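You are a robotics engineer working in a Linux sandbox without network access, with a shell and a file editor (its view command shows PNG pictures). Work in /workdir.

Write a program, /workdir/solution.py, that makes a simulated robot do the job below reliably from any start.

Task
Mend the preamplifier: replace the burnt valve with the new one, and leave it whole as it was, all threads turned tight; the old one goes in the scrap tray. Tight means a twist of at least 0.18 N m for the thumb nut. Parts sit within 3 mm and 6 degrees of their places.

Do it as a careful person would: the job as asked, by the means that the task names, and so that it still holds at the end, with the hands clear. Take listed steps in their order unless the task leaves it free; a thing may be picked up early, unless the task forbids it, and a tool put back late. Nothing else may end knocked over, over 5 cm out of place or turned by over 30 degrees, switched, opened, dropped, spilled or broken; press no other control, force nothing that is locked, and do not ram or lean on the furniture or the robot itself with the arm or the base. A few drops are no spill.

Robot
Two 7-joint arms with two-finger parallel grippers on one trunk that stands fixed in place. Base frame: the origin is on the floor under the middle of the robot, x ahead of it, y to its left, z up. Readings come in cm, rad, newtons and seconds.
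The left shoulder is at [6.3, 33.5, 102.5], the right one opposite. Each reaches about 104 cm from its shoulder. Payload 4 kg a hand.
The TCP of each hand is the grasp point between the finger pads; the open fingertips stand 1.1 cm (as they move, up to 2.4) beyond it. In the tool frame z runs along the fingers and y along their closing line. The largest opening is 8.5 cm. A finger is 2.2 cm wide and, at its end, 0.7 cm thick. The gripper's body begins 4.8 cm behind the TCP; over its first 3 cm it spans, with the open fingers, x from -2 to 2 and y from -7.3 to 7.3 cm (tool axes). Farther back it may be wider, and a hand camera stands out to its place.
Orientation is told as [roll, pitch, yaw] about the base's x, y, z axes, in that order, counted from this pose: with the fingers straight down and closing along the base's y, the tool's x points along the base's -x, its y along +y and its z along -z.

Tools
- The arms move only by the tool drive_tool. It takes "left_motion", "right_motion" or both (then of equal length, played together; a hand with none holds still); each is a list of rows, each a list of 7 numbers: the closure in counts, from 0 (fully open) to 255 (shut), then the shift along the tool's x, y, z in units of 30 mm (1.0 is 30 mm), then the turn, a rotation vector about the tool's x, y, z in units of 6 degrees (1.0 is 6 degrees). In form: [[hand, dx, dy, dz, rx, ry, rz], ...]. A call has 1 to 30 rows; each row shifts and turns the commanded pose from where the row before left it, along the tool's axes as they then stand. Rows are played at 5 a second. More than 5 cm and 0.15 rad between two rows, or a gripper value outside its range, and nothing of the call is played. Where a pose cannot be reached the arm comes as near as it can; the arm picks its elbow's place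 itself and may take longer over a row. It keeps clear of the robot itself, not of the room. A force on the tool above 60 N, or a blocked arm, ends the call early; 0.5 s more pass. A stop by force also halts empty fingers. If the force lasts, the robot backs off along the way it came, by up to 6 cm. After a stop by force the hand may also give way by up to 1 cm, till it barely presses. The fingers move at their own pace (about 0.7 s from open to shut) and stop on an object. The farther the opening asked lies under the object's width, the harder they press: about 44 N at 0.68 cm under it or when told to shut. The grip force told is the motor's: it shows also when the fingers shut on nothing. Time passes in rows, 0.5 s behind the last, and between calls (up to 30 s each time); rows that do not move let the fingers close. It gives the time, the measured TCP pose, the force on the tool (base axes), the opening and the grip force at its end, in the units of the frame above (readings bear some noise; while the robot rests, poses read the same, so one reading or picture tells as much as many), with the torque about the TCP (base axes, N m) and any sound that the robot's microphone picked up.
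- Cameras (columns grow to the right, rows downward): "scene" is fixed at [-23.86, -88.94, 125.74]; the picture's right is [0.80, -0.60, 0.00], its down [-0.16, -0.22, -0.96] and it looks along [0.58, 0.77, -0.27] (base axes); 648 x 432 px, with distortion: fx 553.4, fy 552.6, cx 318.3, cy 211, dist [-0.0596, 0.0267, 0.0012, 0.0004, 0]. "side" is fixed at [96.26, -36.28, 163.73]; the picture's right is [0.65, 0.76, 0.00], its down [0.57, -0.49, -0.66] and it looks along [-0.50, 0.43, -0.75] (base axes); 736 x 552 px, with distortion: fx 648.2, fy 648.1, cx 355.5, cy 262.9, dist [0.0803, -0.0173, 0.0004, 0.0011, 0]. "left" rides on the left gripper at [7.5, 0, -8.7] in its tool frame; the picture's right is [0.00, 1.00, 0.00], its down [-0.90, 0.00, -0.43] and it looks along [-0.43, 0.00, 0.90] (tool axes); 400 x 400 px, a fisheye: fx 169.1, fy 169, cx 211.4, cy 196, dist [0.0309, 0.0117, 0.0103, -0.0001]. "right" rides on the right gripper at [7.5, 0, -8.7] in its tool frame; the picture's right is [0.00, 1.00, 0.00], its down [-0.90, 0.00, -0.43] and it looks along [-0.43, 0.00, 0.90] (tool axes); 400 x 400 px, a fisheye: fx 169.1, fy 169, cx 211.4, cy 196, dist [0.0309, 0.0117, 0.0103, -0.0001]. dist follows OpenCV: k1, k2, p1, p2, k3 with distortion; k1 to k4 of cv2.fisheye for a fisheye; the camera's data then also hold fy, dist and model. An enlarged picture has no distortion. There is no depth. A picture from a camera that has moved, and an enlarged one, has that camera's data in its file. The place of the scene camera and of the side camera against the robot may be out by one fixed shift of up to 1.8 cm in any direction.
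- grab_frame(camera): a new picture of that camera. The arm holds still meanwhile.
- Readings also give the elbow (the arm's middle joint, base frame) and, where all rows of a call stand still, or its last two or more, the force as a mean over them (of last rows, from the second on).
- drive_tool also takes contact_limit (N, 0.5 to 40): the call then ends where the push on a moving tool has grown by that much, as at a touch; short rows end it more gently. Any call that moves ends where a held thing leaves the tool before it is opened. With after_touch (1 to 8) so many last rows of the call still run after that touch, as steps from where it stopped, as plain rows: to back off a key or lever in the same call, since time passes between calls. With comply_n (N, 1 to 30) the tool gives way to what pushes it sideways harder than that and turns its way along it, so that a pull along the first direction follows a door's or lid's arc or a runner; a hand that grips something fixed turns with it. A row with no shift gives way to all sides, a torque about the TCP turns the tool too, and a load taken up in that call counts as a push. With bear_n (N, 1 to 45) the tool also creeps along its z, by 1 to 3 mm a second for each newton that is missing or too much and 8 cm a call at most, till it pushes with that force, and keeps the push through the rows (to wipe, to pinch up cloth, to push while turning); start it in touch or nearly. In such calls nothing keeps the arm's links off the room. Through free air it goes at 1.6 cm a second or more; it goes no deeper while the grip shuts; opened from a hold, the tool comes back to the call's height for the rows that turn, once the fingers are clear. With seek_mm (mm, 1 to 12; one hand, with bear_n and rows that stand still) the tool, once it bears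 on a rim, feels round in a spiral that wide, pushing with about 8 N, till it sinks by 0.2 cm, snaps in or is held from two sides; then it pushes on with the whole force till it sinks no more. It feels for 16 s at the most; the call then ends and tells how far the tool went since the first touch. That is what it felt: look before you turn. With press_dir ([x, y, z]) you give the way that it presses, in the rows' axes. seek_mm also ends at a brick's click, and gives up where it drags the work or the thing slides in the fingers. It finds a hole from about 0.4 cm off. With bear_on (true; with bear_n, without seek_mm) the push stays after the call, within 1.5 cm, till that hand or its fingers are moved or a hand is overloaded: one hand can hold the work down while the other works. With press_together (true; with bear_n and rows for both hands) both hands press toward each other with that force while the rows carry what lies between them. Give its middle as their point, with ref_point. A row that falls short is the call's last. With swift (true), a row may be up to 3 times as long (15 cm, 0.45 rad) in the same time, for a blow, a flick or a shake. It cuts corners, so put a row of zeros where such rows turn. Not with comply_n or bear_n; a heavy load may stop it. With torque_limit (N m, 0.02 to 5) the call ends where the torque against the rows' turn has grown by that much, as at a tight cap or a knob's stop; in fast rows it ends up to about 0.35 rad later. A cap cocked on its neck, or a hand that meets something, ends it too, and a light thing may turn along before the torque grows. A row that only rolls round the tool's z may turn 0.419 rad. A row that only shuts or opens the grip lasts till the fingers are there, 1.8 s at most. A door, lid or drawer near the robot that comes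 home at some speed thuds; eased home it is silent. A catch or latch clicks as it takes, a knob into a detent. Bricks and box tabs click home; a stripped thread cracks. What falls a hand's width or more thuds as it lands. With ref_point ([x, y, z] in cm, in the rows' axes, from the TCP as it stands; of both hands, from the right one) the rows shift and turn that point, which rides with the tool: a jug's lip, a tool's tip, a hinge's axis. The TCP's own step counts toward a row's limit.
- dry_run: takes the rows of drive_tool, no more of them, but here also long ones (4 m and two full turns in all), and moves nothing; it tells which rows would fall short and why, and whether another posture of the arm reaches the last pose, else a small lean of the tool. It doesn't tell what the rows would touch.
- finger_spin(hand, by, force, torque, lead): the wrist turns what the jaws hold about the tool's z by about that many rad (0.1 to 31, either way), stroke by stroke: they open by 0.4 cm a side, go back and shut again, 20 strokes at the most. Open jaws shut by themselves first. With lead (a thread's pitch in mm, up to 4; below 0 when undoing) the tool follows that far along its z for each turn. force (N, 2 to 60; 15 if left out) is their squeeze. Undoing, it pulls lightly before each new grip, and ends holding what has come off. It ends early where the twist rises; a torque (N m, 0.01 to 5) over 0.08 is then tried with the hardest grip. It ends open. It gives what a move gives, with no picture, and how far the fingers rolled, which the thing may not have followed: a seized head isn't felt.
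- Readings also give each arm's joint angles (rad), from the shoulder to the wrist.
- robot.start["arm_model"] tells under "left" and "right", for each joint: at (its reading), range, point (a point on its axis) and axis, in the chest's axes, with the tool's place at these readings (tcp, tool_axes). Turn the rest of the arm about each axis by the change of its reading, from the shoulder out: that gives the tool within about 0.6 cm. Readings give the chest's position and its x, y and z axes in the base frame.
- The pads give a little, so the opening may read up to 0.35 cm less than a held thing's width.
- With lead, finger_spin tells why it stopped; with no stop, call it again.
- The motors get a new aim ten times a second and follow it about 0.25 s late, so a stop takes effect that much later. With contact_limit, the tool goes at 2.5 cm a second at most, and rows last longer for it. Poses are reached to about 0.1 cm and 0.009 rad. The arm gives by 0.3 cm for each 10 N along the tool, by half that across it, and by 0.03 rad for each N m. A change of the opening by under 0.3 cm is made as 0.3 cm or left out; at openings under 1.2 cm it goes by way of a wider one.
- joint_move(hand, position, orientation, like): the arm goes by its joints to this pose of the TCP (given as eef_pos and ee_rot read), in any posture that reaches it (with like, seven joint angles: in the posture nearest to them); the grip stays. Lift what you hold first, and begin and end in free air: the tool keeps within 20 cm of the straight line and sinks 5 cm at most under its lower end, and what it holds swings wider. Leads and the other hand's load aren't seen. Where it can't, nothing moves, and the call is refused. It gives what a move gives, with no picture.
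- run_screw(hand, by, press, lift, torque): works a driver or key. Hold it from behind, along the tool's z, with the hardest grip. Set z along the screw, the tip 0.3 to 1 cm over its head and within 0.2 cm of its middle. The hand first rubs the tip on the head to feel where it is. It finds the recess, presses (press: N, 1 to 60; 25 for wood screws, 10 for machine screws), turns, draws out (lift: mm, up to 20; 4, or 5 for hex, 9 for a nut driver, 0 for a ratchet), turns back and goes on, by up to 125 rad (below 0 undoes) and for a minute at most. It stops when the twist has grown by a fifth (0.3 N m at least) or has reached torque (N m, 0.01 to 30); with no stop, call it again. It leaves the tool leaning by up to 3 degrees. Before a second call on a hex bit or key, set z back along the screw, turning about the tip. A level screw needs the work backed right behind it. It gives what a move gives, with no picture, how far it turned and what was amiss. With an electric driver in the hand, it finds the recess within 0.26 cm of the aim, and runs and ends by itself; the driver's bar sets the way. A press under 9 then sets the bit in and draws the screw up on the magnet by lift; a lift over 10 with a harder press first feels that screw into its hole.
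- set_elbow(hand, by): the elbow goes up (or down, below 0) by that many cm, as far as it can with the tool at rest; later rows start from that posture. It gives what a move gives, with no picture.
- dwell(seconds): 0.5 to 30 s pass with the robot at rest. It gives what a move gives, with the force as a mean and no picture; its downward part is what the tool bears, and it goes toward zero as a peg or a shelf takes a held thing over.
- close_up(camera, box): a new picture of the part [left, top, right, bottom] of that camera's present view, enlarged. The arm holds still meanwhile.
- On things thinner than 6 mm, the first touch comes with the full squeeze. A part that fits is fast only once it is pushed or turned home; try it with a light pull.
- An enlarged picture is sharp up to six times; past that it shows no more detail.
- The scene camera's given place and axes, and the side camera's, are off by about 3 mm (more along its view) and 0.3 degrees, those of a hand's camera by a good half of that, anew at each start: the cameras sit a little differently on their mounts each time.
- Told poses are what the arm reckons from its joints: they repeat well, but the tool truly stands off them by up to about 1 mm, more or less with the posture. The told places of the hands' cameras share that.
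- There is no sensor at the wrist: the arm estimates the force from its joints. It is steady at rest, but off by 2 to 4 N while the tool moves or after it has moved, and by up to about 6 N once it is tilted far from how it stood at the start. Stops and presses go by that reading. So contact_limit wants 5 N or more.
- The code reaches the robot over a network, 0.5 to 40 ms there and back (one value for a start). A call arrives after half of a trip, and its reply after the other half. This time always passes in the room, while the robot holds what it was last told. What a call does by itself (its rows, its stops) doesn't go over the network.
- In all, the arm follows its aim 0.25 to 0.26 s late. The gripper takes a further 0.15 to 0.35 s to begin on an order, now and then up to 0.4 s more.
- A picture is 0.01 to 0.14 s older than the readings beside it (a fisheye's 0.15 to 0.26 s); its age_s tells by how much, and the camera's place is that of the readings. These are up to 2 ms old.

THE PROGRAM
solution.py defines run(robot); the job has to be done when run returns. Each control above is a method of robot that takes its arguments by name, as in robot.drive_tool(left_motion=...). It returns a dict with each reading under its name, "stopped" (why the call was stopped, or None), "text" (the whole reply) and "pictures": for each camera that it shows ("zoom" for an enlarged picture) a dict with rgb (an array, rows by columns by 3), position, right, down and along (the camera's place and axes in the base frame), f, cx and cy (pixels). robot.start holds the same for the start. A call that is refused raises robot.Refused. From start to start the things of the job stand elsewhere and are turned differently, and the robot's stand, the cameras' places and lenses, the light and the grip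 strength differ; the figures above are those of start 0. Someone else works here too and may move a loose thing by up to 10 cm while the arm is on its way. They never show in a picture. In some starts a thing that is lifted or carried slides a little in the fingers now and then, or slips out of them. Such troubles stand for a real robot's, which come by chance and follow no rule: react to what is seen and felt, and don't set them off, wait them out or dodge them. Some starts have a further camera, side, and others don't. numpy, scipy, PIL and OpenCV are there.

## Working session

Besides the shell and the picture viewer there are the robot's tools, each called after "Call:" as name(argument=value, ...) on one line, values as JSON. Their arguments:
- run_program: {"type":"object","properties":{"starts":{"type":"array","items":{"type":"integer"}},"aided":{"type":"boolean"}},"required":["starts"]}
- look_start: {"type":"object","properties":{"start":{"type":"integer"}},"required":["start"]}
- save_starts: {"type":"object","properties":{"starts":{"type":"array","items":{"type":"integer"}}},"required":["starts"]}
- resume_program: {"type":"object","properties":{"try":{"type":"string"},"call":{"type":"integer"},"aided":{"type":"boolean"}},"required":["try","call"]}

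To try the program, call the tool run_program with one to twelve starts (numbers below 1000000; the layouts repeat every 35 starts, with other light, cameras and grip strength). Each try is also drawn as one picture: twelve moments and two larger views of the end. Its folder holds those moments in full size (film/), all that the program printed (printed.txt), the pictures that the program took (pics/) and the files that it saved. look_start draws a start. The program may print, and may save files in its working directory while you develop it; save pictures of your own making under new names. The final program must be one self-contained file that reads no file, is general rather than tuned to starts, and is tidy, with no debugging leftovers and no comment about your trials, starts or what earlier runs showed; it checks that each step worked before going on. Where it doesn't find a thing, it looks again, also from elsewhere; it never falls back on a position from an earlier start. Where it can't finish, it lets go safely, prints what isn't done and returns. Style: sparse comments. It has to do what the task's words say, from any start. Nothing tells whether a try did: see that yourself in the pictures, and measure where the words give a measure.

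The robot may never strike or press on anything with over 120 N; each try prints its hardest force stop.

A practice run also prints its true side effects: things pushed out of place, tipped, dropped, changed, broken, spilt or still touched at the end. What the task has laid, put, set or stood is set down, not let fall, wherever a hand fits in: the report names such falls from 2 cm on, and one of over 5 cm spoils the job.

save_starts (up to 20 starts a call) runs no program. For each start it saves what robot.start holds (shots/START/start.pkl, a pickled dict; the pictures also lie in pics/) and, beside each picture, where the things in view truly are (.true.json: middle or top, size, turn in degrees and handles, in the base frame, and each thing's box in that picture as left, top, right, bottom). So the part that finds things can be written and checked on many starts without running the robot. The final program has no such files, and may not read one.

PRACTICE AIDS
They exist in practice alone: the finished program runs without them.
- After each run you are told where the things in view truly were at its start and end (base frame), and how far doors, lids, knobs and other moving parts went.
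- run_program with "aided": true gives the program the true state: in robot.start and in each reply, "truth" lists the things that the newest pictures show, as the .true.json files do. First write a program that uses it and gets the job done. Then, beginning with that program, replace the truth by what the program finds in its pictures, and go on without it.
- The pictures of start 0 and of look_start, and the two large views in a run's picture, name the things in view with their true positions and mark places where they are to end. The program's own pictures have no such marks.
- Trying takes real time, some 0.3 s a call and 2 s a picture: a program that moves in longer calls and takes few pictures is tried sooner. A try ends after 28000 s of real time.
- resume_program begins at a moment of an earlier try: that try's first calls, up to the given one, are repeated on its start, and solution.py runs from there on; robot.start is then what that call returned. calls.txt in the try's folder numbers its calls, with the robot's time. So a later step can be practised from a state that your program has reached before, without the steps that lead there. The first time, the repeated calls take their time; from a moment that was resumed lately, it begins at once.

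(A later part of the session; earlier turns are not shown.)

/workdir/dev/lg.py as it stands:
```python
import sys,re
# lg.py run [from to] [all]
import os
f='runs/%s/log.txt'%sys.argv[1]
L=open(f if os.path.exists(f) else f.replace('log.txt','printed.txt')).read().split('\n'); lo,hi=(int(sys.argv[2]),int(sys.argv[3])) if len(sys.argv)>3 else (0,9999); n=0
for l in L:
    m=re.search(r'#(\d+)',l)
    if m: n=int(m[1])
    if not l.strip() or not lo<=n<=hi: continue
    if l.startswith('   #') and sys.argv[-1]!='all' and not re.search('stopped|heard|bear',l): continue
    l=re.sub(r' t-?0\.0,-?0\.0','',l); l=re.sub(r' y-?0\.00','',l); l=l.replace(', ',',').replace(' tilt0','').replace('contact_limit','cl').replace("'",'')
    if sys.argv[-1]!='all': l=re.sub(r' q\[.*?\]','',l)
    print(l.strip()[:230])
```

Call:
run_program(starts=[1,2,4,5,6,7,8,9,10,11,13,14], aided=true)

```text
start 1: the program ran to its end; ended at 3475 s after 804 calls; force stops 0; side effects: none; picture: runs/021_start1/film.png
truly, at the start (base frame, cm): preamplifier chassis middle [61.4, -1.4, 84.1], turned -91.0 degrees; valve cage middle [59.5, -1.4, 85.4], turned -91.0 degrees; valve middle [59.6, 3.1, 85.0], turned -91.0 degrees; valve middle [59.5, -1.4, 85.0], turned -91.0 degrees; valve middle [65.5, -19.0, 80.9], turned -91.0 degrees; thumb nut middle [59.7, 6.8, 90.6], turned -91.0 degrees; thumb nut middle [59.3, -9.6, 90.6], turned -91.0 degrees; burnt valve middle [59.4, -5.9, 85.0], turned -91.0 degrees; scrap tray top [57.3, -28.5, 77.3], turned -91.0 degrees; scrap tray middle [57.3, -28.5, 78.4], turned -91.0 degrees; preamplifier service board middle [61.4, -1.4, 77.1], turned -91.0 degrees
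truly, at the end (base frame, cm): preamplifier chassis middle [61.4, -1.4, 84.1], turned -90.0 degrees; valve cage middle [59.5, -1.4, 85.4], turned -90.0 degrees; valve middle [59.5, 3.1, 85.0], turned -90.0 degrees; valve middle [59.5, -1.4, 85.0], turned -90.0 degrees; valve middle [65.5, -19.0, 80.9], turned -91.0 degrees; thumb nut middle [59.5, 6.8, 91.2], turned -83.0 degrees; thumb nut middle [59.5, -9.6, 90.6], turned -89.0 degrees; burnt valve middle [59.5, -5.9, 85.0], turned -90.0 degrees; scrap tray top [57.4, -28.5, 77.3], turned -91.0 degrees; preamplifier leaflet middle [62.8, 59.0, 89.3], turned -94.0 degrees; scrap tray middle [57.4, -28.5, 78.4], turned -91.0 degrees
truly, parts that move: cassette deck dub button slides from 0 (shut) to 2 (open) mm: -0 at the start, -0 to -0 on the way, -0 at the end; cassette deck stop button slides from 0 (shut) to 2 (open) mm: -0 at the start, -0 to -0 on the way, -0 at the end; cassette deck input knob turns from 0 (shut) to 270 (open) degrees: 162 at the start, 162 to 162 on the way, 162 at the end; cassette deck forward button slides from 0 (shut) to 2 (open) mm: -0 at the start, -0 to -0 on the way, -0 at the end; cassette deck play button slides from 0 (shut) to 2 (open) mm: -0 at the start, -0 to -0 on the way, -0 at the end; cassette deck rewind button slides from 0 (shut) to 2 (open) mm: -0 at the start, -0 to -0 on the way, -0 at the end; cassette deck power switch turns from 0 (shut) to 50 (open) degrees: 0 at the start, 0 to 0 on the way, 0 at the end
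Trouble: the left nut does not come off.
Trouble: the left nut does not come off.
Trouble: the left nut does not come off.
Trouble: the left nut does not come off.
Trouble: the left nut does not come off.
Trouble: the left nut does not come off.
Not done: take off the left nut; take off the right nut; take off the cage; take off the clamp bar; find the burnt valve; put the burnt valve in the tray; plug in the new valve; put back the clamp bar; put back the cage; screw on the left nut; screw on the right nut
calls 805 real 4782 began 10:47:26

start 2: the program ran to its end; ended at 1600 s after 723 calls; force stops 0; side effects: none; picture: runs/021_start2/film.png
truly, at the start (base frame, cm): preamplifier chassis middle [61.9, 13.9, 84.1], turned -92.0 degrees; valve cage middle [60.0, 14.0, 85.4], turned -92.0 degrees; valve middle [60.1, 18.5, 85.0], turned -92.0 degrees; valve middle [60.0, 14.0, 85.0], turned -92.0 degrees; valve middle [65.7, -3.8, 80.9], turned -92.0 degrees; thumb nut middle [60.3, 22.2, 90.6], turned -92.0 degrees; thumb nut middle [59.6, 5.8, 90.6], turned -92.0 degrees; burnt valve middle [59.8, 9.5, 85.0], turned -92.0 degrees; scrap tray top [57.3, -13.1, 77.3], turned -92.0 degrees; scrap tray middle [57.3, -13.1, 78.4], turned -92.0 degrees; preamplifier service board middle [61.9, 13.9, 77.1], turned -92.0 degrees
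truly, at the end (base frame, cm): preamplifier chassis middle [61.9, 13.9, 84.1], turned -92.0 degrees; valve cage middle [59.9, 14.0, 85.4], turned -92.0 degrees; valve middle [60.1, 18.5, 85.0], turned -92.0 degrees; valve middle [60.0, 14.0, 85.0], turned -92.0 degrees; valve middle [59.8, 9.5, 85.0], turned -92.0 degrees; thumb nut middle [60.3, 22.2, 90.6], turned 50.0 degrees; thumb nut middle [59.6, 5.8, 90.6], turned -69.0 degrees; burnt valve middle [56.2, -13.7, 78.8], turned -167.0 degrees; scrap tray top [57.3, -13.1, 77.3], turned -92.0 degrees; drum sampler erase button middle [78.5, -42.5, 80.7], slid to -0.0 (shut 0.0, open 0.2)
truly, parts that move: drum sampler erase button slides from 0 (shut) to 2 (open) mm: -0 at the start, -0 to -0 on the way, -0 at the end; cassette deck forward button slides from 0 (shut) to 2 (open) mm: -0 at the start, -0 to -0 on the way, -0 at the end; cassette deck stop button slides from 0 (shut) to 2 (open) mm: -0 at the start, -0 to -0 on the way, -0 at the end; cassette deck play button slides from 0 (shut) to 2 (open) mm: -0 at the start, -0 to -0 on the way, -0 at the end; cassette deck dub button slides from 0 (shut) to 2 (open) mm: -0 at the start, -0 to -0 on the way, -0 at the end; cassette deck rewind button slides from 0 (shut) to 2 (open) mm: -0 at the start, -0 to -0 on the way, -0 at the end; cassette deck input knob turns from 0 (shut) to 270 (open) degrees: 162 at the start, 162 to 162 on the way, 162 at the end; cassette deck power switch turns from 0 (shut) to 50 (open) degrees: 0 at the start, 0 to 0 on the way, 0 at the end
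calls 724 real 2814 began 10:46:03

start 4: the program ran to its end; ended at 1884 s after 839 calls; force stops 0; side effects: none; picture: runs/021_start4/film.png
truly, at the start (base frame, cm): preamplifier chassis middle [57.0, 8.6, 84.1], turned -92.0 degrees; valve cage middle [55.1, 8.7, 85.4], turned -92.0 degrees; valve middle [55.3, 13.2, 85.0], turned -92.0 degrees; valve middle [55.1, 8.7, 85.0], turned -92.0 degrees; valve middle [60.9, -9.0, 80.9], turned -92.0 degrees; thumb nut middle [55.4, 16.9, 90.6], turned -92.0 degrees; thumb nut middle [54.8, 0.5, 90.6], turned -92.0 degrees; burnt valve middle [55.0, 4.2, 85.0], turned -92.0 degrees; scrap tray top [52.5, -18.4, 77.3], turned -92.0 degrees; scrap tray middle [52.5, -18.4, 78.4], turned -92.0 degrees; preamplifier service board middle [57.0, 8.6, 77.1], turned -92.0 degrees; cassette deck rewind button middle [74.5, 18.5, 82.6], slid to -0.0 (shut 0.0, open 0.2); cassette deck play button middle [74.5, 14.5, 82.6], slid to -0.0 (shut 0.0, open 0.2); cassette deck input knob middle [76.0, -4.5, 83.1], turned to 162.0 degrees (shut 0.0, open 270.0); disc writer write button middle [73.0, -18.7, 80.2], slid to -0.0 (shut 0.0, open 0.2); cassette deck power switch middle [75.9, 26.0, 83.5], turned to 0.0 degrees (shut 0.0, open 50.0)
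truly, at the end (base frame, cm): preamplifier chassis middle [57.0, 8.6, 84.1], turned -92.0 degrees; valve cage middle [55.0, 8.7, 85.4], turned -92.0 degrees; valve middle [55.3, 13.2, 85.0], turned -92.0 degrees; valve middle [55.1, 8.7, 85.0], turned -92.0 degrees; valve middle [55.0, 4.2, 85.0], turned -92.0 degrees; thumb nut middle [55.4, 16.9, 90.6], turned 46.0 degrees; thumb nut middle [54.8, 0.5, 90.6], turned 67.0 degrees; burnt valve middle [53.9, -18.6, 78.8], turned 15.0 degrees; scrap tray top [52.6, -18.4, 77.3], turned -92.0 degrees; drum sampler erase button middle [73.5, -47.5, 80.7], slid to -0.0 (shut 0.0, open 0.2); disc writer verify button middle [73.0, -30.3, 80.2], slid to -0.0 (shut 0.0, open 0.2); cable tester test button middle [74.2, 44.5, 80.7], slid to -0.0 (shut 0.0, open 0.2); scrap tray middle [52.6, -18.4, 78.4], turned -92.0 degrees; cassette deck power switch middle [75.9, 26.0, 83.5], turned to 0.0 degrees (shut 0.0, open 50.0); drum sampler play button middle [76.5, -47.5, 80.7], slid to -0.0 (shut 0.0, open 0.2); preamplifier leaflet middle [55.6, 71.0, 89.3], turned -88.0 degrees
truly, parts that move: cassette deck rewind button slides from 0 (shut) to 2 (open) mm: -0 at the start, -0 to -0 on the way, -0 at the end; cassette deck play button slides from 0 (shut) to 2 (open) mm: -0 at the start, -0 to -0 on the way, -0 at the end; cassette deck input knob turns from 0 (shut) to 270 (open) degrees: 162 at the start, 162 to 162 on the way, 162 at the end; disc writer write button slides from 0 (shut) to 2 (open) mm: -0 at the start, -0 to -0 on the way, -0 at the end; cassette deck power switch turns from 0 (shut) to 50 (open) degrees: 0 at the start, 0 to 0 on the way, 0 at the end; cable tester test button slides from 0 (shut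) to 2 (open) mm: -0 at the start, -0 to -0 on the way, -0 at the end; cassette deck dub button slides from 0 (shut) to 2 (open) mm: -0 at the start, -0 to -0 on the way, -0 at the end; drum sampler erase button slides from 0 (shut) to 2 (open) mm: -0 at the start, -0 to -0 on the way, -0 at the end
Trouble: the clamp bar left the fingers.
Trouble: the clamp bar left the fingers.
Trouble: the clamp bar left the fingers.
calls 840 real 3032 began 10:46:40

start 5: the program ran to its end; ended at 1619 s after 741 calls; force stops 0; side effects: none; picture: runs/021_start5/film.png
truly, at the start (base frame, cm): preamplifier chassis middle [66.2, 11.1, 84.1], turned -88.0 degrees; valve cage middle [64.3, 11.1, 85.4], turned -88.0 degrees; valve middle [64.1, 15.6, 85.0], turned -88.0 degrees; valve middle [64.3, 11.1, 85.0], turned -88.0 degrees; valve middle [71.4, -6.2, 80.9], turned -88.0 degrees; thumb nut middle [63.9, 19.3, 90.6], turned -88.0 degrees; thumb nut middle [64.6, 2.9, 90.6], turned -88.0 degrees; burnt valve middle [64.5, 6.6, 85.0], turned -88.0 degrees; scrap tray top [63.8, -16.2, 77.3], turned -88.0 degrees
truly, at the end (base frame, cm): preamplifier chassis middle [66.2, 11.2, 84.1], turned -88.0 degrees; valve cage middle [64.3, 11.1, 85.4], turned -88.0 degrees; valve middle [64.1, 15.6, 85.0], turned -88.0 degrees; valve middle [64.3, 11.1, 85.0], turned -88.0 degrees; valve middle [64.4, 6.6, 85.0], turned -88.0 degrees; thumb nut middle [63.9, 19.3, 90.6], turned 166.0 degrees; thumb nut middle [64.6, 2.9, 90.6], turned -48.0 degrees; burnt valve middle [64.0, -16.7, 78.8], turned 36.0 degrees; scrap tray top [63.8, -16.2, 77.3], turned -88.0 degrees
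truly, parts that move: cassette deck forward button slides from 0 (shut) to 2 (open) mm: -0 at the start, -0 to -0 on the way, -0 at the end; cassette deck play button slides from 0 (shut) to 2 (open) mm: -0 at the start, -0 to -0 on the way, -0 at the end; cassette deck stop button slides from 0 (shut) to 2 (open) mm: -0 at the start, -0 to -0 on the way, -0 at the end; cassette deck rewind button slides from 0 (shut) to 2 (open) mm: -0 at the start, -0 to -0 on the way, -0 at the end; cassette deck dub button slides from 0 (shut) to 2 (open) mm: -0 at the start, -0 to -0 on the way, -0 at the end; cassette deck power switch turns from 0 (shut) to 50 (open) degrees: 0 at the start, 0 to 0 on the way, 0 at the end; cassette deck input knob turns from 0 (shut) to 270 (open) degrees: 162 at the start, 162 to 162 on the way, 162 at the end; disc writer write button slides from 0 (shut) to 2 (open) mm: -0 at the start, -0 to -0 on the way, -0 at the end
calls 742 real 2631 began 10:47:25

start 6: the program ran to its end; ended at 1603 s after 741 calls; force stops 0; side effects: none; picture: runs/021_start6/film.png
truly, at the start (base frame, cm): preamplifier chassis middle [67.4, 9.1, 84.1], turned -92.0 degrees; valve cage middle [65.5, 9.2, 85.4], turned -92.0 degrees; valve middle [65.6, 13.7, 85.0], turned -92.0 degrees; valve middle [65.5, 9.2, 85.0], turned -92.0 degrees; valve middle [71.4, -8.5, 80.9], turned -92.0 degrees; thumb nut middle [65.7, 17.4, 90.6], turned -92.0 degrees; thumb nut middle [65.3, 1.0, 90.6], turned -92.0 degrees; burnt valve middle [65.4, 4.7, 85.0], turned -92.0 degrees; scrap tray top [63.2, -18.0, 77.3], turned -92.0 degrees
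truly, at the end (base frame, cm): preamplifier chassis middle [67.4, 9.1, 84.1], turned -92.0 degrees; valve cage middle [65.6, 9.2, 85.4], turned -91.0 degrees; valve middle [65.6, 13.7, 85.0], turned -92.0 degrees; valve middle [65.5, 9.2, 85.0], turned -92.0 degrees; valve middle [65.4, 4.7, 85.0], turned -97.0 degrees; thumb nut middle [65.7, 17.4, 90.6], turned 134.0 degrees; thumb nut middle [65.3, 1.0, 90.6], turned -60.0 degrees; burnt valve middle [62.9, -17.3, 78.8], turned 166.0 degrees; scrap tray top [63.2, -18.0, 77.3], turned -92.0 degrees
truly, parts that move: cassette deck play button slides from 0 (shut) to 2 (open) mm: -0 at the start, -0 to -0 on the way, -0 at the end; cassette deck forward button slides from 0 (shut) to 2 (open) mm: -0 at the start, -0 to -0 on the way, -0 at the end; cassette deck rewind button slides from 0 (shut) to 2 (open) mm: -0 at the start, -0 to -0 on the way, -0 at the end; cassette deck stop button slides from 0 (shut) to 2 (open) mm: -0 at the start, -0 to -0 on the way, -0 at the end; cassette deck dub button slides from 0 (shut) to 2 (open) mm: -0 at the start, -0 to -0 on the way, -0 at the end; cassette deck power switch turns from 0 (shut) to 50 (open) degrees: 0 at the start, 0 to 0 on the way, 0 at the end; cassette deck input knob turns from 0 (shut) to 270 (open) degrees: 162 at the start, 162 to 162 on the way, 162 at the end; disc writer write button slides from 0 (shut) to 2 (open) mm: -0 at the start, -0 to -0 on the way, -0 at the end
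calls 742 real 2700 began 10:46:41

start 7: the program ran to its end; ended at 1993 s after 803 calls; force stops 0; side effects: none; picture: runs/021_start7/film.png
truly, at the start (base frame, cm): preamplifier chassis middle [55.7, 16.2, 84.1], turned -88.0 degrees; valve cage middle [53.8, 16.1, 85.4], turned -88.0 degrees; valve middle [53.7, 20.6, 85.0], turned -88.0 degrees; valve middle [53.8, 16.1, 85.0], turned -88.0 degrees; valve middle [60.7, -1.2, 80.9], turned -88.0 degrees; thumb nut middle [53.6, 24.3, 90.6], turned -88.0 degrees; thumb nut middle [54.0, 7.9, 90.6], turned -88.0 degrees; burnt valve middle [53.9, 11.6, 85.0], turned -88.0 degrees; scrap tray top [53.0, -11.1, 77.3], turned -88.0 degrees; scrap tray middle [53.0, -11.1, 78.4], turned -88.0 degrees
truly, at the end (base frame, cm): preamplifier chassis middle [55.7, 16.2, 84.1], turned -88.0 degrees; valve cage middle [53.9, 16.1, 85.4], turned -89.0 degrees; valve middle [53.7, 20.6, 85.0], turned -88.0 degrees; valve middle [53.8, 16.1, 85.0], turned -88.0 degrees; valve middle [54.0, 11.6, 85.0], turned -89.0 degrees; thumb nut middle [53.6, 24.3, 90.6], turned 96.0 degrees; thumb nut middle [54.1, 7.9, 90.6], turned -137.0 degrees; burnt valve middle [52.7, -10.4, 78.8], turned 177.0 degrees; scrap tray top [53.0, -11.1, 77.3], turned -88.0 degrees; cassette deck power switch middle [75.9, 36.0, 83.5], turned to 0.0 degrees (shut 0.0, open 50.0); drum sampler erase button middle [73.5, -37.5, 80.7], slid to -0.0 (shut 0.0, open 0.2); cassette deck rewind button middle [74.5, 28.5, 82.6], slid to -0.0 (shut 0.0, open 0.2); sampler hat pad middle [75.0, -45.6, 80.8], slid to -0.0 (shut 0.0, open 0.2); drum sampler play button middle [76.5, -37.5, 80.7], slid to -0.0 (shut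 0.0, open 0.2); cassette deck play button middle [74.5, 24.5, 82.6], slid to -0.0 (shut 0.0, open 0.2); sampler tom pad middle [75.0, -50.2, 80.8], slid to -0.0 (shut 0.0, open 0.2)
truly, parts that move: cassette deck power switch turns from 0 (shut) to 50 (open) degrees: 0 at the start, 0 to 0 on the way, 0 at the end; cassette deck rewind button slides from 0 (shut) to 2 (open) mm: -0 at the start, -0 to -0 on the way, -0 at the end; cassette deck play button slides from 0 (shut) to 2 (open) mm: -0 at the start, -0 to -0 on the way, -0 at the end; cable tester test button slides from 0 (shut) to 2 (open) mm: -0 at the start, -0 to -0 on the way, -0 at the end; drum sampler erase button slides from 0 (shut) to 2 (open) mm: -0 at the start, -0 to -0 on the way, -0 at the end; sampler hat pad slides from 0 (shut) to 2 (open) mm: -0 at the start, -0 to -0 on the way, -0 at the end; drum sampler play button slides from 0 (shut) to 2 (open) mm: -0 at the start, -0 to -0 on the way, -0 at the end; sampler tom pad slides from 0 (shut) to 2 (open) mm: -0 at the start, -0 to -0 on the way, -0 at the end
Trouble: the new valve does not go into its place.
calls 804 real 3578 began 10:46:03

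start 8: the program ran to its end; ended at 3719 s after 1218 calls; force stops 0; side effects: none; picture: runs/021_start8/film.png
truly, at the start (base frame, cm): preamplifier chassis middle [62.6, 1.2, 84.1], turned -91.0 degrees; valve cage middle [60.7, 1.3, 85.4], turned -91.0 degrees; valve middle [60.8, 5.8, 85.0], turned -91.0 degrees; valve middle [60.7, 1.3, 85.0], turned -91.0 degrees; valve middle [66.7, -16.4, 80.9], turned -91.0 degrees; thumb nut middle [60.9, 9.5, 90.6], turned -91.0 degrees; thumb nut middle [60.5, -6.9, 90.6], turned -91.0 degrees; burnt valve middle [60.6, -3.2, 85.0], turned -91.0 degrees; scrap tray top [58.5, -25.9, 77.3], turned -91.0 degrees; scrap tray middle [58.5, -25.9, 78.4], turned -91.0 degrees; preamplifier service board middle [62.6, 1.2, 77.1], turned -91.0 degrees; cassette deck rewind button middle [79.5, 13.5, 82.6], slid to -0.0 (shut 0.0, open 0.2); cassette deck play button middle [79.5, 9.5, 82.6], slid to -0.0 (shut 0.0, open 0.2)
truly, at the end (base frame, cm): preamplifier chassis middle [62.5, 1.1, 84.1], turned -90.0 degrees; valve cage middle [60.6, 1.1, 85.4], turned -90.0 degrees; valve middle [60.6, 5.6, 85.0], turned -90.0 degrees; valve middle [60.6, 1.1, 85.0], turned -90.0 degrees; valve middle [60.5, -3.4, 85.0], turned -102.0 degrees; thumb nut middle [60.6, 9.3, 90.6], turned 15.0 degrees; thumb nut middle [60.5, -7.1, 90.6], turned -152.0 degrees; burnt valve middle [58.4, -25.3, 78.8], turned 49.0 degrees; scrap tray top [58.5, -26.0, 77.3], turned -91.0 degrees; preamplifier leaflet middle [61.4, 60.1, 89.3], turned -91.0 degrees; scrap tray middle [58.5, -26.0, 78.4], turned -91.0 degrees
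truly, parts that move: cassette deck rewind button slides from 0 (shut) to 2 (open) mm: -0 at the start, -0 to -0 on the way, -0 at the end; cassette deck play button slides from 0 (shut) to 2 (open) mm: -0 at the start, -0 to -0 on the way, -0 at the end; cassette deck forward button slides from 0 (shut) to 2 (open) mm: -0 at the start, -0 to -0 on the way, -0 at the end; cassette deck stop button slides from 0 (shut) to 2 (open) mm: -0 at the start, -0 to -0 on the way, -0 at the end; cassette deck dub button slides from 0 (shut) to 2 (open) mm: -0 at the start, -0 to -0 on the way, -0 at the end; cassette deck power switch turns from 0 (shut) to 50 (open) degrees: 0 at the start, 0 to 0 on the way, 0 at the end; cassette deck input knob turns from 0 (shut) to 270 (open) degrees: 162 at the start, 162 to 162 on the way, 162 at the end; cable tester test button slides from 0 (shut) to 2 (open) mm: -0 at the start, -0 to -0 on the way, -0 at the end
Trouble: the left nut does not come off.
Trouble: the left nut does not come off.
Trouble: the left nut does not come off.
Trouble: the left nut left the fingers.
Trouble: the left nut left the fingers.
calls 1219 real 5320 began 10:46:03

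start 9: the program ran to its end; ended at 821 s after 349 calls; force stops 0; side effects: none; picture: runs/021_start9/film.png
truly, at the start (base frame, cm): preamplifier chassis middle [61.0, 3.4, 84.1], turned -88.0 degrees; valve cage middle [59.1, 3.3, 85.4], turned -88.0 degrees; valve middle [58.9, 7.8, 85.0], turned -88.0 degrees; valve middle [59.1, 3.3, 85.0], turned -88.0 degrees; valve middle [66.2, -14.0, 80.9], turned -88.0 degrees; thumb nut middle [58.8, 11.5, 90.6], turned -88.0 degrees; thumb nut middle [59.4, -4.9, 90.6], turned -88.0 degrees; burnt valve middle [59.3, -1.2, 85.0], turned -88.0 degrees; scrap tray top [58.5, -24.0, 77.3], turned -88.0 degrees; preamplifier service board middle [61.0, 3.4, 77.1], turned -88.0 degrees
truly, at the end (base frame, cm): preamplifier chassis middle [61.0, 3.4, 84.1], turned -88.0 degrees; clamp bar middle [59.1, 3.3, 89.0], turned -88.0 degrees; valve cage middle [53.8, 26.9, 82.2], turned -88.0 degrees; valve middle [58.9, 7.8, 85.0], turned -88.0 degrees; valve middle [59.1, 3.3, 85.0], turned -88.0 degrees; valve middle [66.2, -14.0, 80.9], turned -88.0 degrees; thumb nut middle [59.2, 31.7, 77.7], turned 50.0 degrees; thumb nut middle [56.2, 16.9, 77.7], turned -155.0 degrees; burnt valve middle [59.3, -1.2, 85.0], turned -88.0 degrees; scrap tray top [58.5, -24.0, 77.3], turned -88.0 degrees; preamplifier leaflet middle [61.9, 63.0, 89.3], turned -89.0 degrees; scrap tray middle [58.5, -24.0, 78.4], turned -88.0 degrees
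truly, parts that move: cassette deck forward button slides from 0 (shut) to 2 (open) mm: -0 at the start, -0 to -0 on the way, -0 at the end; cassette deck play button slides from 0 (shut) to 2 (open) mm: -0 at the start, -0 to -0 on the way, -0 at the end; cassette deck stop button slides from 0 (shut) to 2 (open) mm: -0 at the start, -0 to -0 on the way, -0 at the end; cassette deck rewind button slides from 0 (shut) to 2 (open) mm: -0 at the start, -0 to -0 on the way, -0 at the end; cassette deck dub button slides from 0 (shut) to 2 (open) mm: -0 at the start, -0 to -0 on the way, -0 at the end; cassette deck input knob turns from 0 (shut) to 270 (open) degrees: 162 at the start, 162 to 162 on the way, 162 at the end; cassette deck power switch turns from 0 (shut) to 50 (open) degrees: 0 at the start, 0 to 0 on the way, 0 at the end; cable tester test button slides from 0 (shut) to 2 (open) mm: -0 at the start, -0 to -0 on the way, -0 at the end
Trouble: the right nut left the fingers.
Trouble: something lies under the cage.
Trouble: something lies under the cage.
Trouble: something lies under the cage.
Trouble: something lies under the cage.
Trouble: something lies under the cage.
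Trouble: something lies under the cage.
Not done: take off the cage; take off the clamp bar; find the burnt valve; put the burnt valve in the tray; plug in the new valve; put back the clamp bar; put back the cage; screw on the left nut; screw on the right nut
calls 350 real 1120 began 10:46:02

start 10: the program ran to its end; ended at 1537 s after 721 calls; force stops 0; side effects: none; picture: runs/021_start10/film.png
truly, at the start (base frame, cm): preamplifier chassis middle [47.0, 8.6, 84.1], turned -88.0 degrees; valve cage middle [45.1, 8.5, 85.4], turned -88.0 degrees; valve middle [45.0, 13.0, 85.0], turned -88.0 degrees; valve middle [45.1, 8.5, 85.0], turned -88.0 degrees; valve middle [52.0, -8.8, 80.9], turned -88.0 degrees; thumb nut middle [44.9, 16.7, 90.6], turned -88.0 degrees; thumb nut middle [45.4, 0.3, 90.6], turned -88.0 degrees; burnt valve middle [45.3, 4.0, 85.0], turned -88.0 degrees; scrap tray top [44.3, -18.7, 77.3], turned -88.0 degrees; scrap tray middle [44.3, -18.7, 78.4], turned -88.0 degrees; disc writer write button middle [63.0, -18.7, 80.2], slid to -0.0 (shut 0.0, open 0.2); cassette deck input knob middle [66.0, -4.5, 83.1], turned to 162.0 degrees (shut 0.0, open 270.0); cassette deck rewind button middle [64.5, 18.5, 82.6], slid to -0.0 (shut 0.0, open 0.2); cassette deck power switch middle [65.9, 26.0, 83.5], turned to 0.0 degrees (shut 0.0, open 50.0); disc writer verify button middle [63.0, -30.3, 80.2], slid to -0.0 (shut 0.0, open 0.2); cassette deck play button middle [64.5, 14.5, 82.6], slid to -0.0 (shut 0.0, open 0.2)
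truly, at the end (base frame, cm): preamplifier chassis middle [47.0, 8.6, 84.1], turned -88.0 degrees; valve cage middle [45.2, 8.6, 85.4], turned -89.0 degrees; valve middle [45.0, 13.0, 85.0], turned -88.0 degrees; valve middle [45.1, 8.5, 85.0], turned -88.0 degrees; valve middle [45.3, 4.0, 85.0], turned -88.0 degrees; thumb nut middle [44.9, 16.7, 90.6], turned -129.0 degrees; thumb nut middle [45.4, 0.3, 90.6], turned -169.0 degrees; burnt valve middle [44.3, -19.3, 78.8], turned 110.0 degrees; scrap tray top [44.3, -18.7, 77.3], turned -88.0 degrees; cable tester test button middle [64.2, 44.5, 80.7], slid to -0.0 (shut 0.0, open 0.2); drum sampler erase button middle [63.5, -47.5, 80.7], slid to -0.0 (shut 0.0, open 0.2); cassette deck power switch middle [65.9, 26.0, 83.5], turned to 0.0 degrees (shut 0.0, open 50.0); disc writer verify button middle [63.0, -30.3, 80.2], slid to -0.0 (shut 0.0, open 0.2); drum sampler play button middle [66.5, -47.5, 80.7], slid to -0.0 (shut 0.0, open 0.2); drum sampler record button middle [69.5, -47.5, 80.7], slid to -0.0 (shut 0.0, open 0.2); sampler hat pad middle [65.0, -55.6, 80.8], slid to -0.0 (shut 0.0, open 0.2)
truly, parts that move: disc writer write button slides from 0 (shut) to 2 (open) mm: -0 at the start, -0 to -0 on the way, -0 at the end; cassette deck input knob turns from 0 (shut) to 270 (open) degrees: 162 at the start, 162 to 162 on the way, 162 at the end; cassette deck rewind button slides from 0 (shut) to 2 (open) mm: -0 at the start, -0 to -0 on the way, -0 at the end; cassette deck power switch turns from 0 (shut) to 50 (open) degrees: 0 at the start, 0 to 0 on the way, 0 at the end; disc writer verify button slides from 0 (shut) to 2 (open) mm: -0 at the start, -0 to -0 on the way, -0 at the end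; cassette deck play button slides from 0 (shut) to 2 (open) mm: -0 at the start, -0 to -0 on the way, -0 at the end; cable tester test button slides from 0 (shut) to 2 (open) mm: -0 at the start, -0 to -0 on the way, -0 at the end; drum sampler erase button slides from 0 (shut) to 2 (open) mm: -0 at the start, -0 to -0 on the way, -0 at the end
calls 722 real 2512 began 10:46:42

start 11: the program ran to its end; ended at 1632 s after 765 calls; force stops 0; side effects: none; picture: runs/021_start11/film.png
truly, at the start (base frame, cm): preamplifier chassis middle [61.6, 3.0, 84.1], turned -93.0 degrees; valve cage middle [59.7, 3.1, 85.4], turned -93.0 degrees; valve middle [59.9, 7.6, 85.0], turned -93.0 degrees; valve middle [59.7, 3.1, 85.0], turned -93.0 degrees; valve middle [65.1, -14.7, 80.9], turned -93.0 degrees; thumb nut middle [60.1, 11.3, 90.6], turned -93.0 degrees; thumb nut middle [59.2, -5.1, 90.6], turned -93.0 degrees; burnt valve middle [59.4, -1.4, 85.0], turned -93.0 degrees; scrap tray top [56.6, -24.0, 77.3], turned -93.0 degrees; preamplifier service board middle [61.6, 3.0, 77.1], turned -93.0 degrees
truly, at the end (base frame, cm): preamplifier chassis middle [61.6, 3.0, 84.1], turned -93.0 degrees; valve cage middle [59.8, 3.1, 85.4], turned -93.0 degrees; valve middle [59.9, 7.6, 85.0], turned -93.0 degrees; valve middle [59.7, 3.1, 85.0], turned -93.0 degrees; valve middle [59.4, -1.4, 85.0], turned -93.0 degrees; thumb nut middle [60.1, 11.3, 90.6], turned 6.0 degrees; thumb nut middle [59.2, -5.1, 90.6], turned 49.0 degrees; burnt valve middle [56.5, -23.3, 78.8], turned 89.0 degrees; scrap tray top [56.6, -24.0, 77.3], turned -93.0 degrees; preamplifier leaflet middle [63.6, 60.6, 89.3], turned -90.0 degrees; scrap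 tray middle [56.6, -24.0, 78.4], turned -93.0 degrees
truly, parts that move: cassette deck forward button slides from 0 (shut) to 2 (open) mm: -0 at the start, -0 to -0 on the way, -0 at the end; cassette deck play button slides from 0 (shut) to 2 (open) mm: -0 at the start, -0 to -0 on the way, -0 at the end; cassette deck stop button slides from 0 (shut) to 2 (open) mm: -0 at the start, -0 to -0 on the way, -0 at the end; cassette deck rewind button slides from 0 (shut) to 2 (open) mm: -0 at the start, -0 to -0 on the way, -0 at the end; cassette deck dub button slides from 0 (shut) to 2 (open) mm: -0 at the start, -0 to -0 on the way, -0 at the end; cassette deck input knob turns from 0 (shut) to 270 (open) degrees: 162 at the start, 162 to 162 on the way, 162 at the end; cassette deck power switch turns from 0 (shut) to 50 (open) degrees: 0 at the start, 0 to 0 on the way, 0 at the end; cable tester test button slides from 0 (shut) to 2 (open) mm: -0 at the start, -0 to -0 on the way, -0 at the end
Trouble: the right nut left the fingers.
calls 766 real 2780 began 10:47:26

start 13: the program ran to its end; ended at 556 s after 172 calls; force stops 0; side effects: none; picture: runs/021_start13/film.png
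truly, at the start (base frame, cm): preamplifier chassis middle [51.0, 50.1, 84.1], turned -44.0 degrees; valve cage middle [49.7, 48.7, 85.4], turned -44.0 degrees; valve middle [46.5, 51.9, 85.0], turned -44.0 degrees; valve middle [49.7, 48.7, 85.0], turned -44.0 degrees; valve middle [66.7, 41.1, 80.9], turned -44.0 degrees; thumb nut middle [43.8, 54.4, 90.6], turned -44.0 degrees; thumb nut middle [55.6, 43.0, 90.6], turned -44.0 degrees; burnt valve middle [52.9, 45.6, 85.0], turned -44.0 degrees; scrap tray top [68.1, 28.6, 77.3], turned -44.0 degrees
truly, at the end (base frame, cm): preamplifier chassis middle [51.0, 50.1, 84.1], turned -44.0 degrees; valve cage middle [49.7, 48.7, 85.4], turned -44.0 degrees; valve middle [46.5, 51.9, 85.0], turned -44.0 degrees; valve middle [49.7, 48.7, 85.0], turned -44.0 degrees; valve middle [66.7, 41.1, 80.9], turned -44.0 degrees; thumb nut middle [36.5, 63.0, 77.7], turned -123.0 degrees; thumb nut middle [47.2, 54.0, 91.0], turned -51.0 degrees; burnt valve middle [52.9, 45.6, 85.0], turned -44.0 degrees; scrap tray top [68.1, 28.6, 77.3], turned -44.0 degrees; preamplifier service board middle [51.0, 50.1, 77.1], turned -44.0 degrees; cassette deck dub button middle [65.1, 61.5, 82.6], slid to -0.0 (shut 0.0, open 0.2); cassette deck input knob middle [71.1, 57.6, 83.1], turned to 162.0 degrees (shut 0.0, open 270.0); scrap tray middle [68.1, 28.6, 78.4], turned -44.0 degrees; cassette deck stop button middle [62.2, 64.3, 82.6], slid to -0.0 (shut 0.0, open 0.2); cassette deck forward button middle [59.4, 67.2, 82.6], slid to -0.0 (shut 0.0, open 0.2)
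truly, parts that move: cassette deck dub button slides from 0 (shut) to 2 (open) mm: -0 at the start, -0 to -0 on the way, -0 at the end; cassette deck input knob turns from 0 (shut) to 270 (open) degrees: 162 at the start, 162 to 162 on the way, 162 at the end; cassette deck stop button slides from 0 (shut) to 2 (open) mm: -0 at the start, -0 to -0 on the way, -0 at the end; cassette deck forward button slides from 0 (shut) to 2 (open) mm: -0 at the start, -0 to -0 on the way, -0 at the end; cassette deck play button slides from 0 (shut) to 2 (open) mm: -0 at the start, -0 to -0 on the way, -0 at the end; cassette deck rewind button slides from 0 (shut) to 2 (open) mm: -0 at the start, -0 to -0 on the way, -0 at the end; cassette deck power switch turns from 0 (shut) to 50 (open) degrees: 0 at the start, 0 to 0 on the way, 0 at the end; battery drawer slides from 0 (shut) to 336 (open) mm: 0 at the start, 0 to 0 on the way, 0 at the end
Trouble: the right nut left the fingers.
Trouble: no hand can get at the right nut.
Trouble: no hand can get at the right nut.
Trouble: no hand can get at the right nut.
Trouble: no hand can get at the right nut.
Trouble: no hand can get at the right nut.
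Not done: take off the right nut; take off the cage; take off the clamp bar; find the burnt valve; put the burnt valve in the tray; plug in the new valve; put back the clamp bar; put back the cage; screw on the left nut; screw on the right nut
calls 173 real 758 began 10:46:43

start 14: the program ran to its end; ended at 1714 s after 762 calls; force stops 0; side effects: none; picture: runs/021_start14/film.png
truly, at the start (base frame, cm): preamplifier chassis middle [67.1, -3.6, 84.1], turned -89.0 degrees; valve cage middle [65.2, -3.7, 85.4], turned -89.0 degrees; valve middle [65.1, 0.8, 85.0], turned -89.0 degrees; valve middle [65.2, -3.7, 85.0], turned -89.0 degrees; valve middle [72.1, -21.0, 80.9], turned -89.0 degrees; thumb nut middle [65.0, 4.5, 90.6], turned -89.0 degrees; thumb nut middle [65.4, -11.9, 90.6], turned -89.0 degrees; burnt valve middle [65.3, -8.2, 85.0], turned -89.0 degrees; scrap tray top [64.3, -30.9, 77.3], turned -89.0 degrees
truly, at the end (base frame, cm): preamplifier chassis middle [67.1, -3.6, 84.1], turned -89.0 degrees; valve cage middle [65.2, -3.6, 85.4], turned -89.0 degrees; valve middle [65.1, 0.8, 85.0], turned -89.0 degrees; valve middle [65.2, -3.7, 85.0], turned -89.0 degrees; valve middle [65.3, -8.2, 85.0], turned -89.0 degrees; thumb nut middle [65.0, 4.5, 90.6], turned -54.0 degrees; thumb nut middle [65.4, -11.9, 90.6], turned 58.0 degrees; burnt valve middle [65.9, -30.6, 78.8], turned -177.0 degrees; scrap tray top [64.3, -30.9, 77.3], turned -89.0 degrees; scrap tray middle [64.3, -30.9, 78.4], turned -89.0 degrees; preamplifier leaflet middle [69.5, 59.6, 89.3], turned -90.0 degrees
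truly, parts that move: cassette deck dub button slides from 0 (shut) to 2 (open) mm: -0 at the start, -0 to -0 on the way, -0 at the end; cassette deck stop button slides from 0 (shut) to 2 (open) mm: -0 at the start, -0 to -0 on the way, -0 at the end; cassette deck input knob turns from 0 (shut) to 270 (open) degrees: 162 at the start, 162 to 162 on the way, 162 at the end; cassette deck forward button slides from 0 (shut) to 2 (open) mm: -0 at the start, -0 to -0 on the way, -0 at the end; cassette deck play button slides from 0 (shut) to 2 (open) mm: -0 at the start, -0 to -0 on the way, -0 at the end; cassette deck rewind button slides from 0 (shut) to 2 (open) mm: -0 at the start, -0 to -0 on the way, -0 at the end; cassette deck power switch turns from 0 (shut) to 50 (open) degrees: 0 at the start, 0 to 0 on the way, 0 at the end; cable tester test button slides from 0 (shut) to 2 (open) mm: -0 at the start, -0 to -0 on the way, -0 at the end
calls 763 real 2834 began 10:47:28
```

```bash
cd /workdir; python dev/lg.py 021_start1 30 120 | cut -c1-260
```

```text
fit #30 calibrate:_c [59.09,-9.6,91.59] y-91.55 share [0.89,0.89,0.4] moved [0.0,0.09,-0.0] | thumb nut err[-0.21,-0.0,0.19]
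fit #34 calibrate:_c [59.54,6.73,91.55] y-91.55 share [0.85,0.84,0.37] moved [0.07,0.09,-0.04] | thumb nut err[-0.16,-0.07,0.15]
fit #35 calibrate:_c [59.1,-9.65,91.63] y-91.55 share [0.72,0.71,0.46] moved [0.06,0.1,0.04] | thumb nut err[-0.2,-0.05,0.23]
CAL right [ 0.076 -0.049  0.089] [-0.0002 -0.0006  0.002 ] [59.36,-1.41,76.92] y-91.38
fit #42 calibrate:_c [59.88,6.87,91.44] y-91.38 share [0.83,0.39,0.37] moved [-0.09,0.33,-0.03] | thumb nut err[0.18,0.07,0.04]
fit #43 calibrate:_c [59.44,-9.5,91.45] y-91.38 share [0.89,0.35,0.32] moved [-0.11,0.28,-0.02] | thumb nut err[0.14,0.1,0.05]
fit #47 calibrate:_c [59.75,6.85,91.51] y-91.38 share [0.92,0.92,0.39] moved [-0.06,0.19,0.04] | thumb nut err[0.05,0.05,0.11]
fit #48 calibrate:_c [59.33,-9.47,91.28] y-91.38 share [0.92,0.69,0.31] moved [-0.14,0.17,-0.19] | thumb nut err[0.03,0.13,-0.12]
fit #52 calibrate:_c [59.7,6.81,91.59] y-91.38 share [0.91,0.91,0.35] moved [-0.02,0.14,0.12] | thumb nut err[-0.0,0.01,0.19]
fit #53 calibrate:_c [59.21,-9.52,91.24] y-91.38 share [0.97,0.97,0.33] moved [-0.08,0.05,-0.23] | thumb nut err[-0.09,0.08,-0.16]
fit #57 calibrate:_c [59.69,6.81,91.54] y-91.38 share [0.84,0.82,0.25] moved [-0.02,0.13,0.07] | thumb nut err[-0.01,0.01,0.14]
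fit #58 calibrate:_c [59.22,-9.62,91.43] y-91.38 share [0.93,0.93,0.42] moved [0.02,0.06,-0.04] | thumb nut err[-0.08,-0.02,0.03]
fit #62 calibrate:_c [59.77,6.71,91.42] y-91.38 share [0.9,0.28,0.26] moved [0.08,0.22,-0.05] | thumb nut err[0.07,-0.09,0.02]
fit #63 calibrate:_c [59.36,-9.67,91.48] y-91.38 share [0.89,0.88,0.44] moved [0.06,0.2,0.01] | thumb nut err[0.06,-0.07,0.08]
CAL left [ 0.017 -0.09  -0.055] [-0.0007  0.0006 -0.0006] [59.56,-1.36,76.9] y-91.54
Done: find the amplifier.
fit #68 sight:locate [59.73,6.88,91.31] y-91.54 share [0.91,0.89,0.23] moved [-0.04,-0.06,-0.15] | thumb nut err[0.03,0.08,-0.09]
fit #72 sight:locate [59.71,6.8,91.53] y-91.54 share [0.81,0.81,0.24] moved [0.08,-0.02,0.08] | thumb nut err[0.01,0.0,0.13]
LOC #72 left nut True [59.71,6.88,91.45] y-91.54 by [-0.07,0.05,0.0] thumb nut err[0.01,0.08,0.05]
fit #87 sight:locate [59.71,6.87,91.57] y-91.54 share [0.88,0.88,0.24] moved [0.02,0.0,-0.1] | thumb nut err[0.01,0.07,-0.13]
fit #91 sight:locate [59.73,6.81,91.72] y-91.54 share [0.8,0.8,0.24] moved [0.06,0.02,0.05] | thumb nut err[0.03,0.01,0.02]
LOC #91 left nut True [59.73,6.86,91.67] y-91.54 by [0.02,-0.02,0.0] thumb nut err[0.03,0.06,-0.03]
fit #105 sight:locate [59.68,6.88,91.83] y-91.54 share [0.9,0.88,0.23] moved [-0.01,-0.05,-0.07] | thumb nut err[-0.02,0.08,-0.07]
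fit #109 sight:locate [59.73,6.81,91.95] y-91.54 share [0.79,0.79,0.27] moved [0.07,0.05,0.06] | thumb nut err[0.03,0.01,0.05]
LOC #109 left nut True [59.73,6.88,91.89] y-91.54 by [-0.0,0.01,0.0] thumb nut err[0.03,0.08,-0.01]
```

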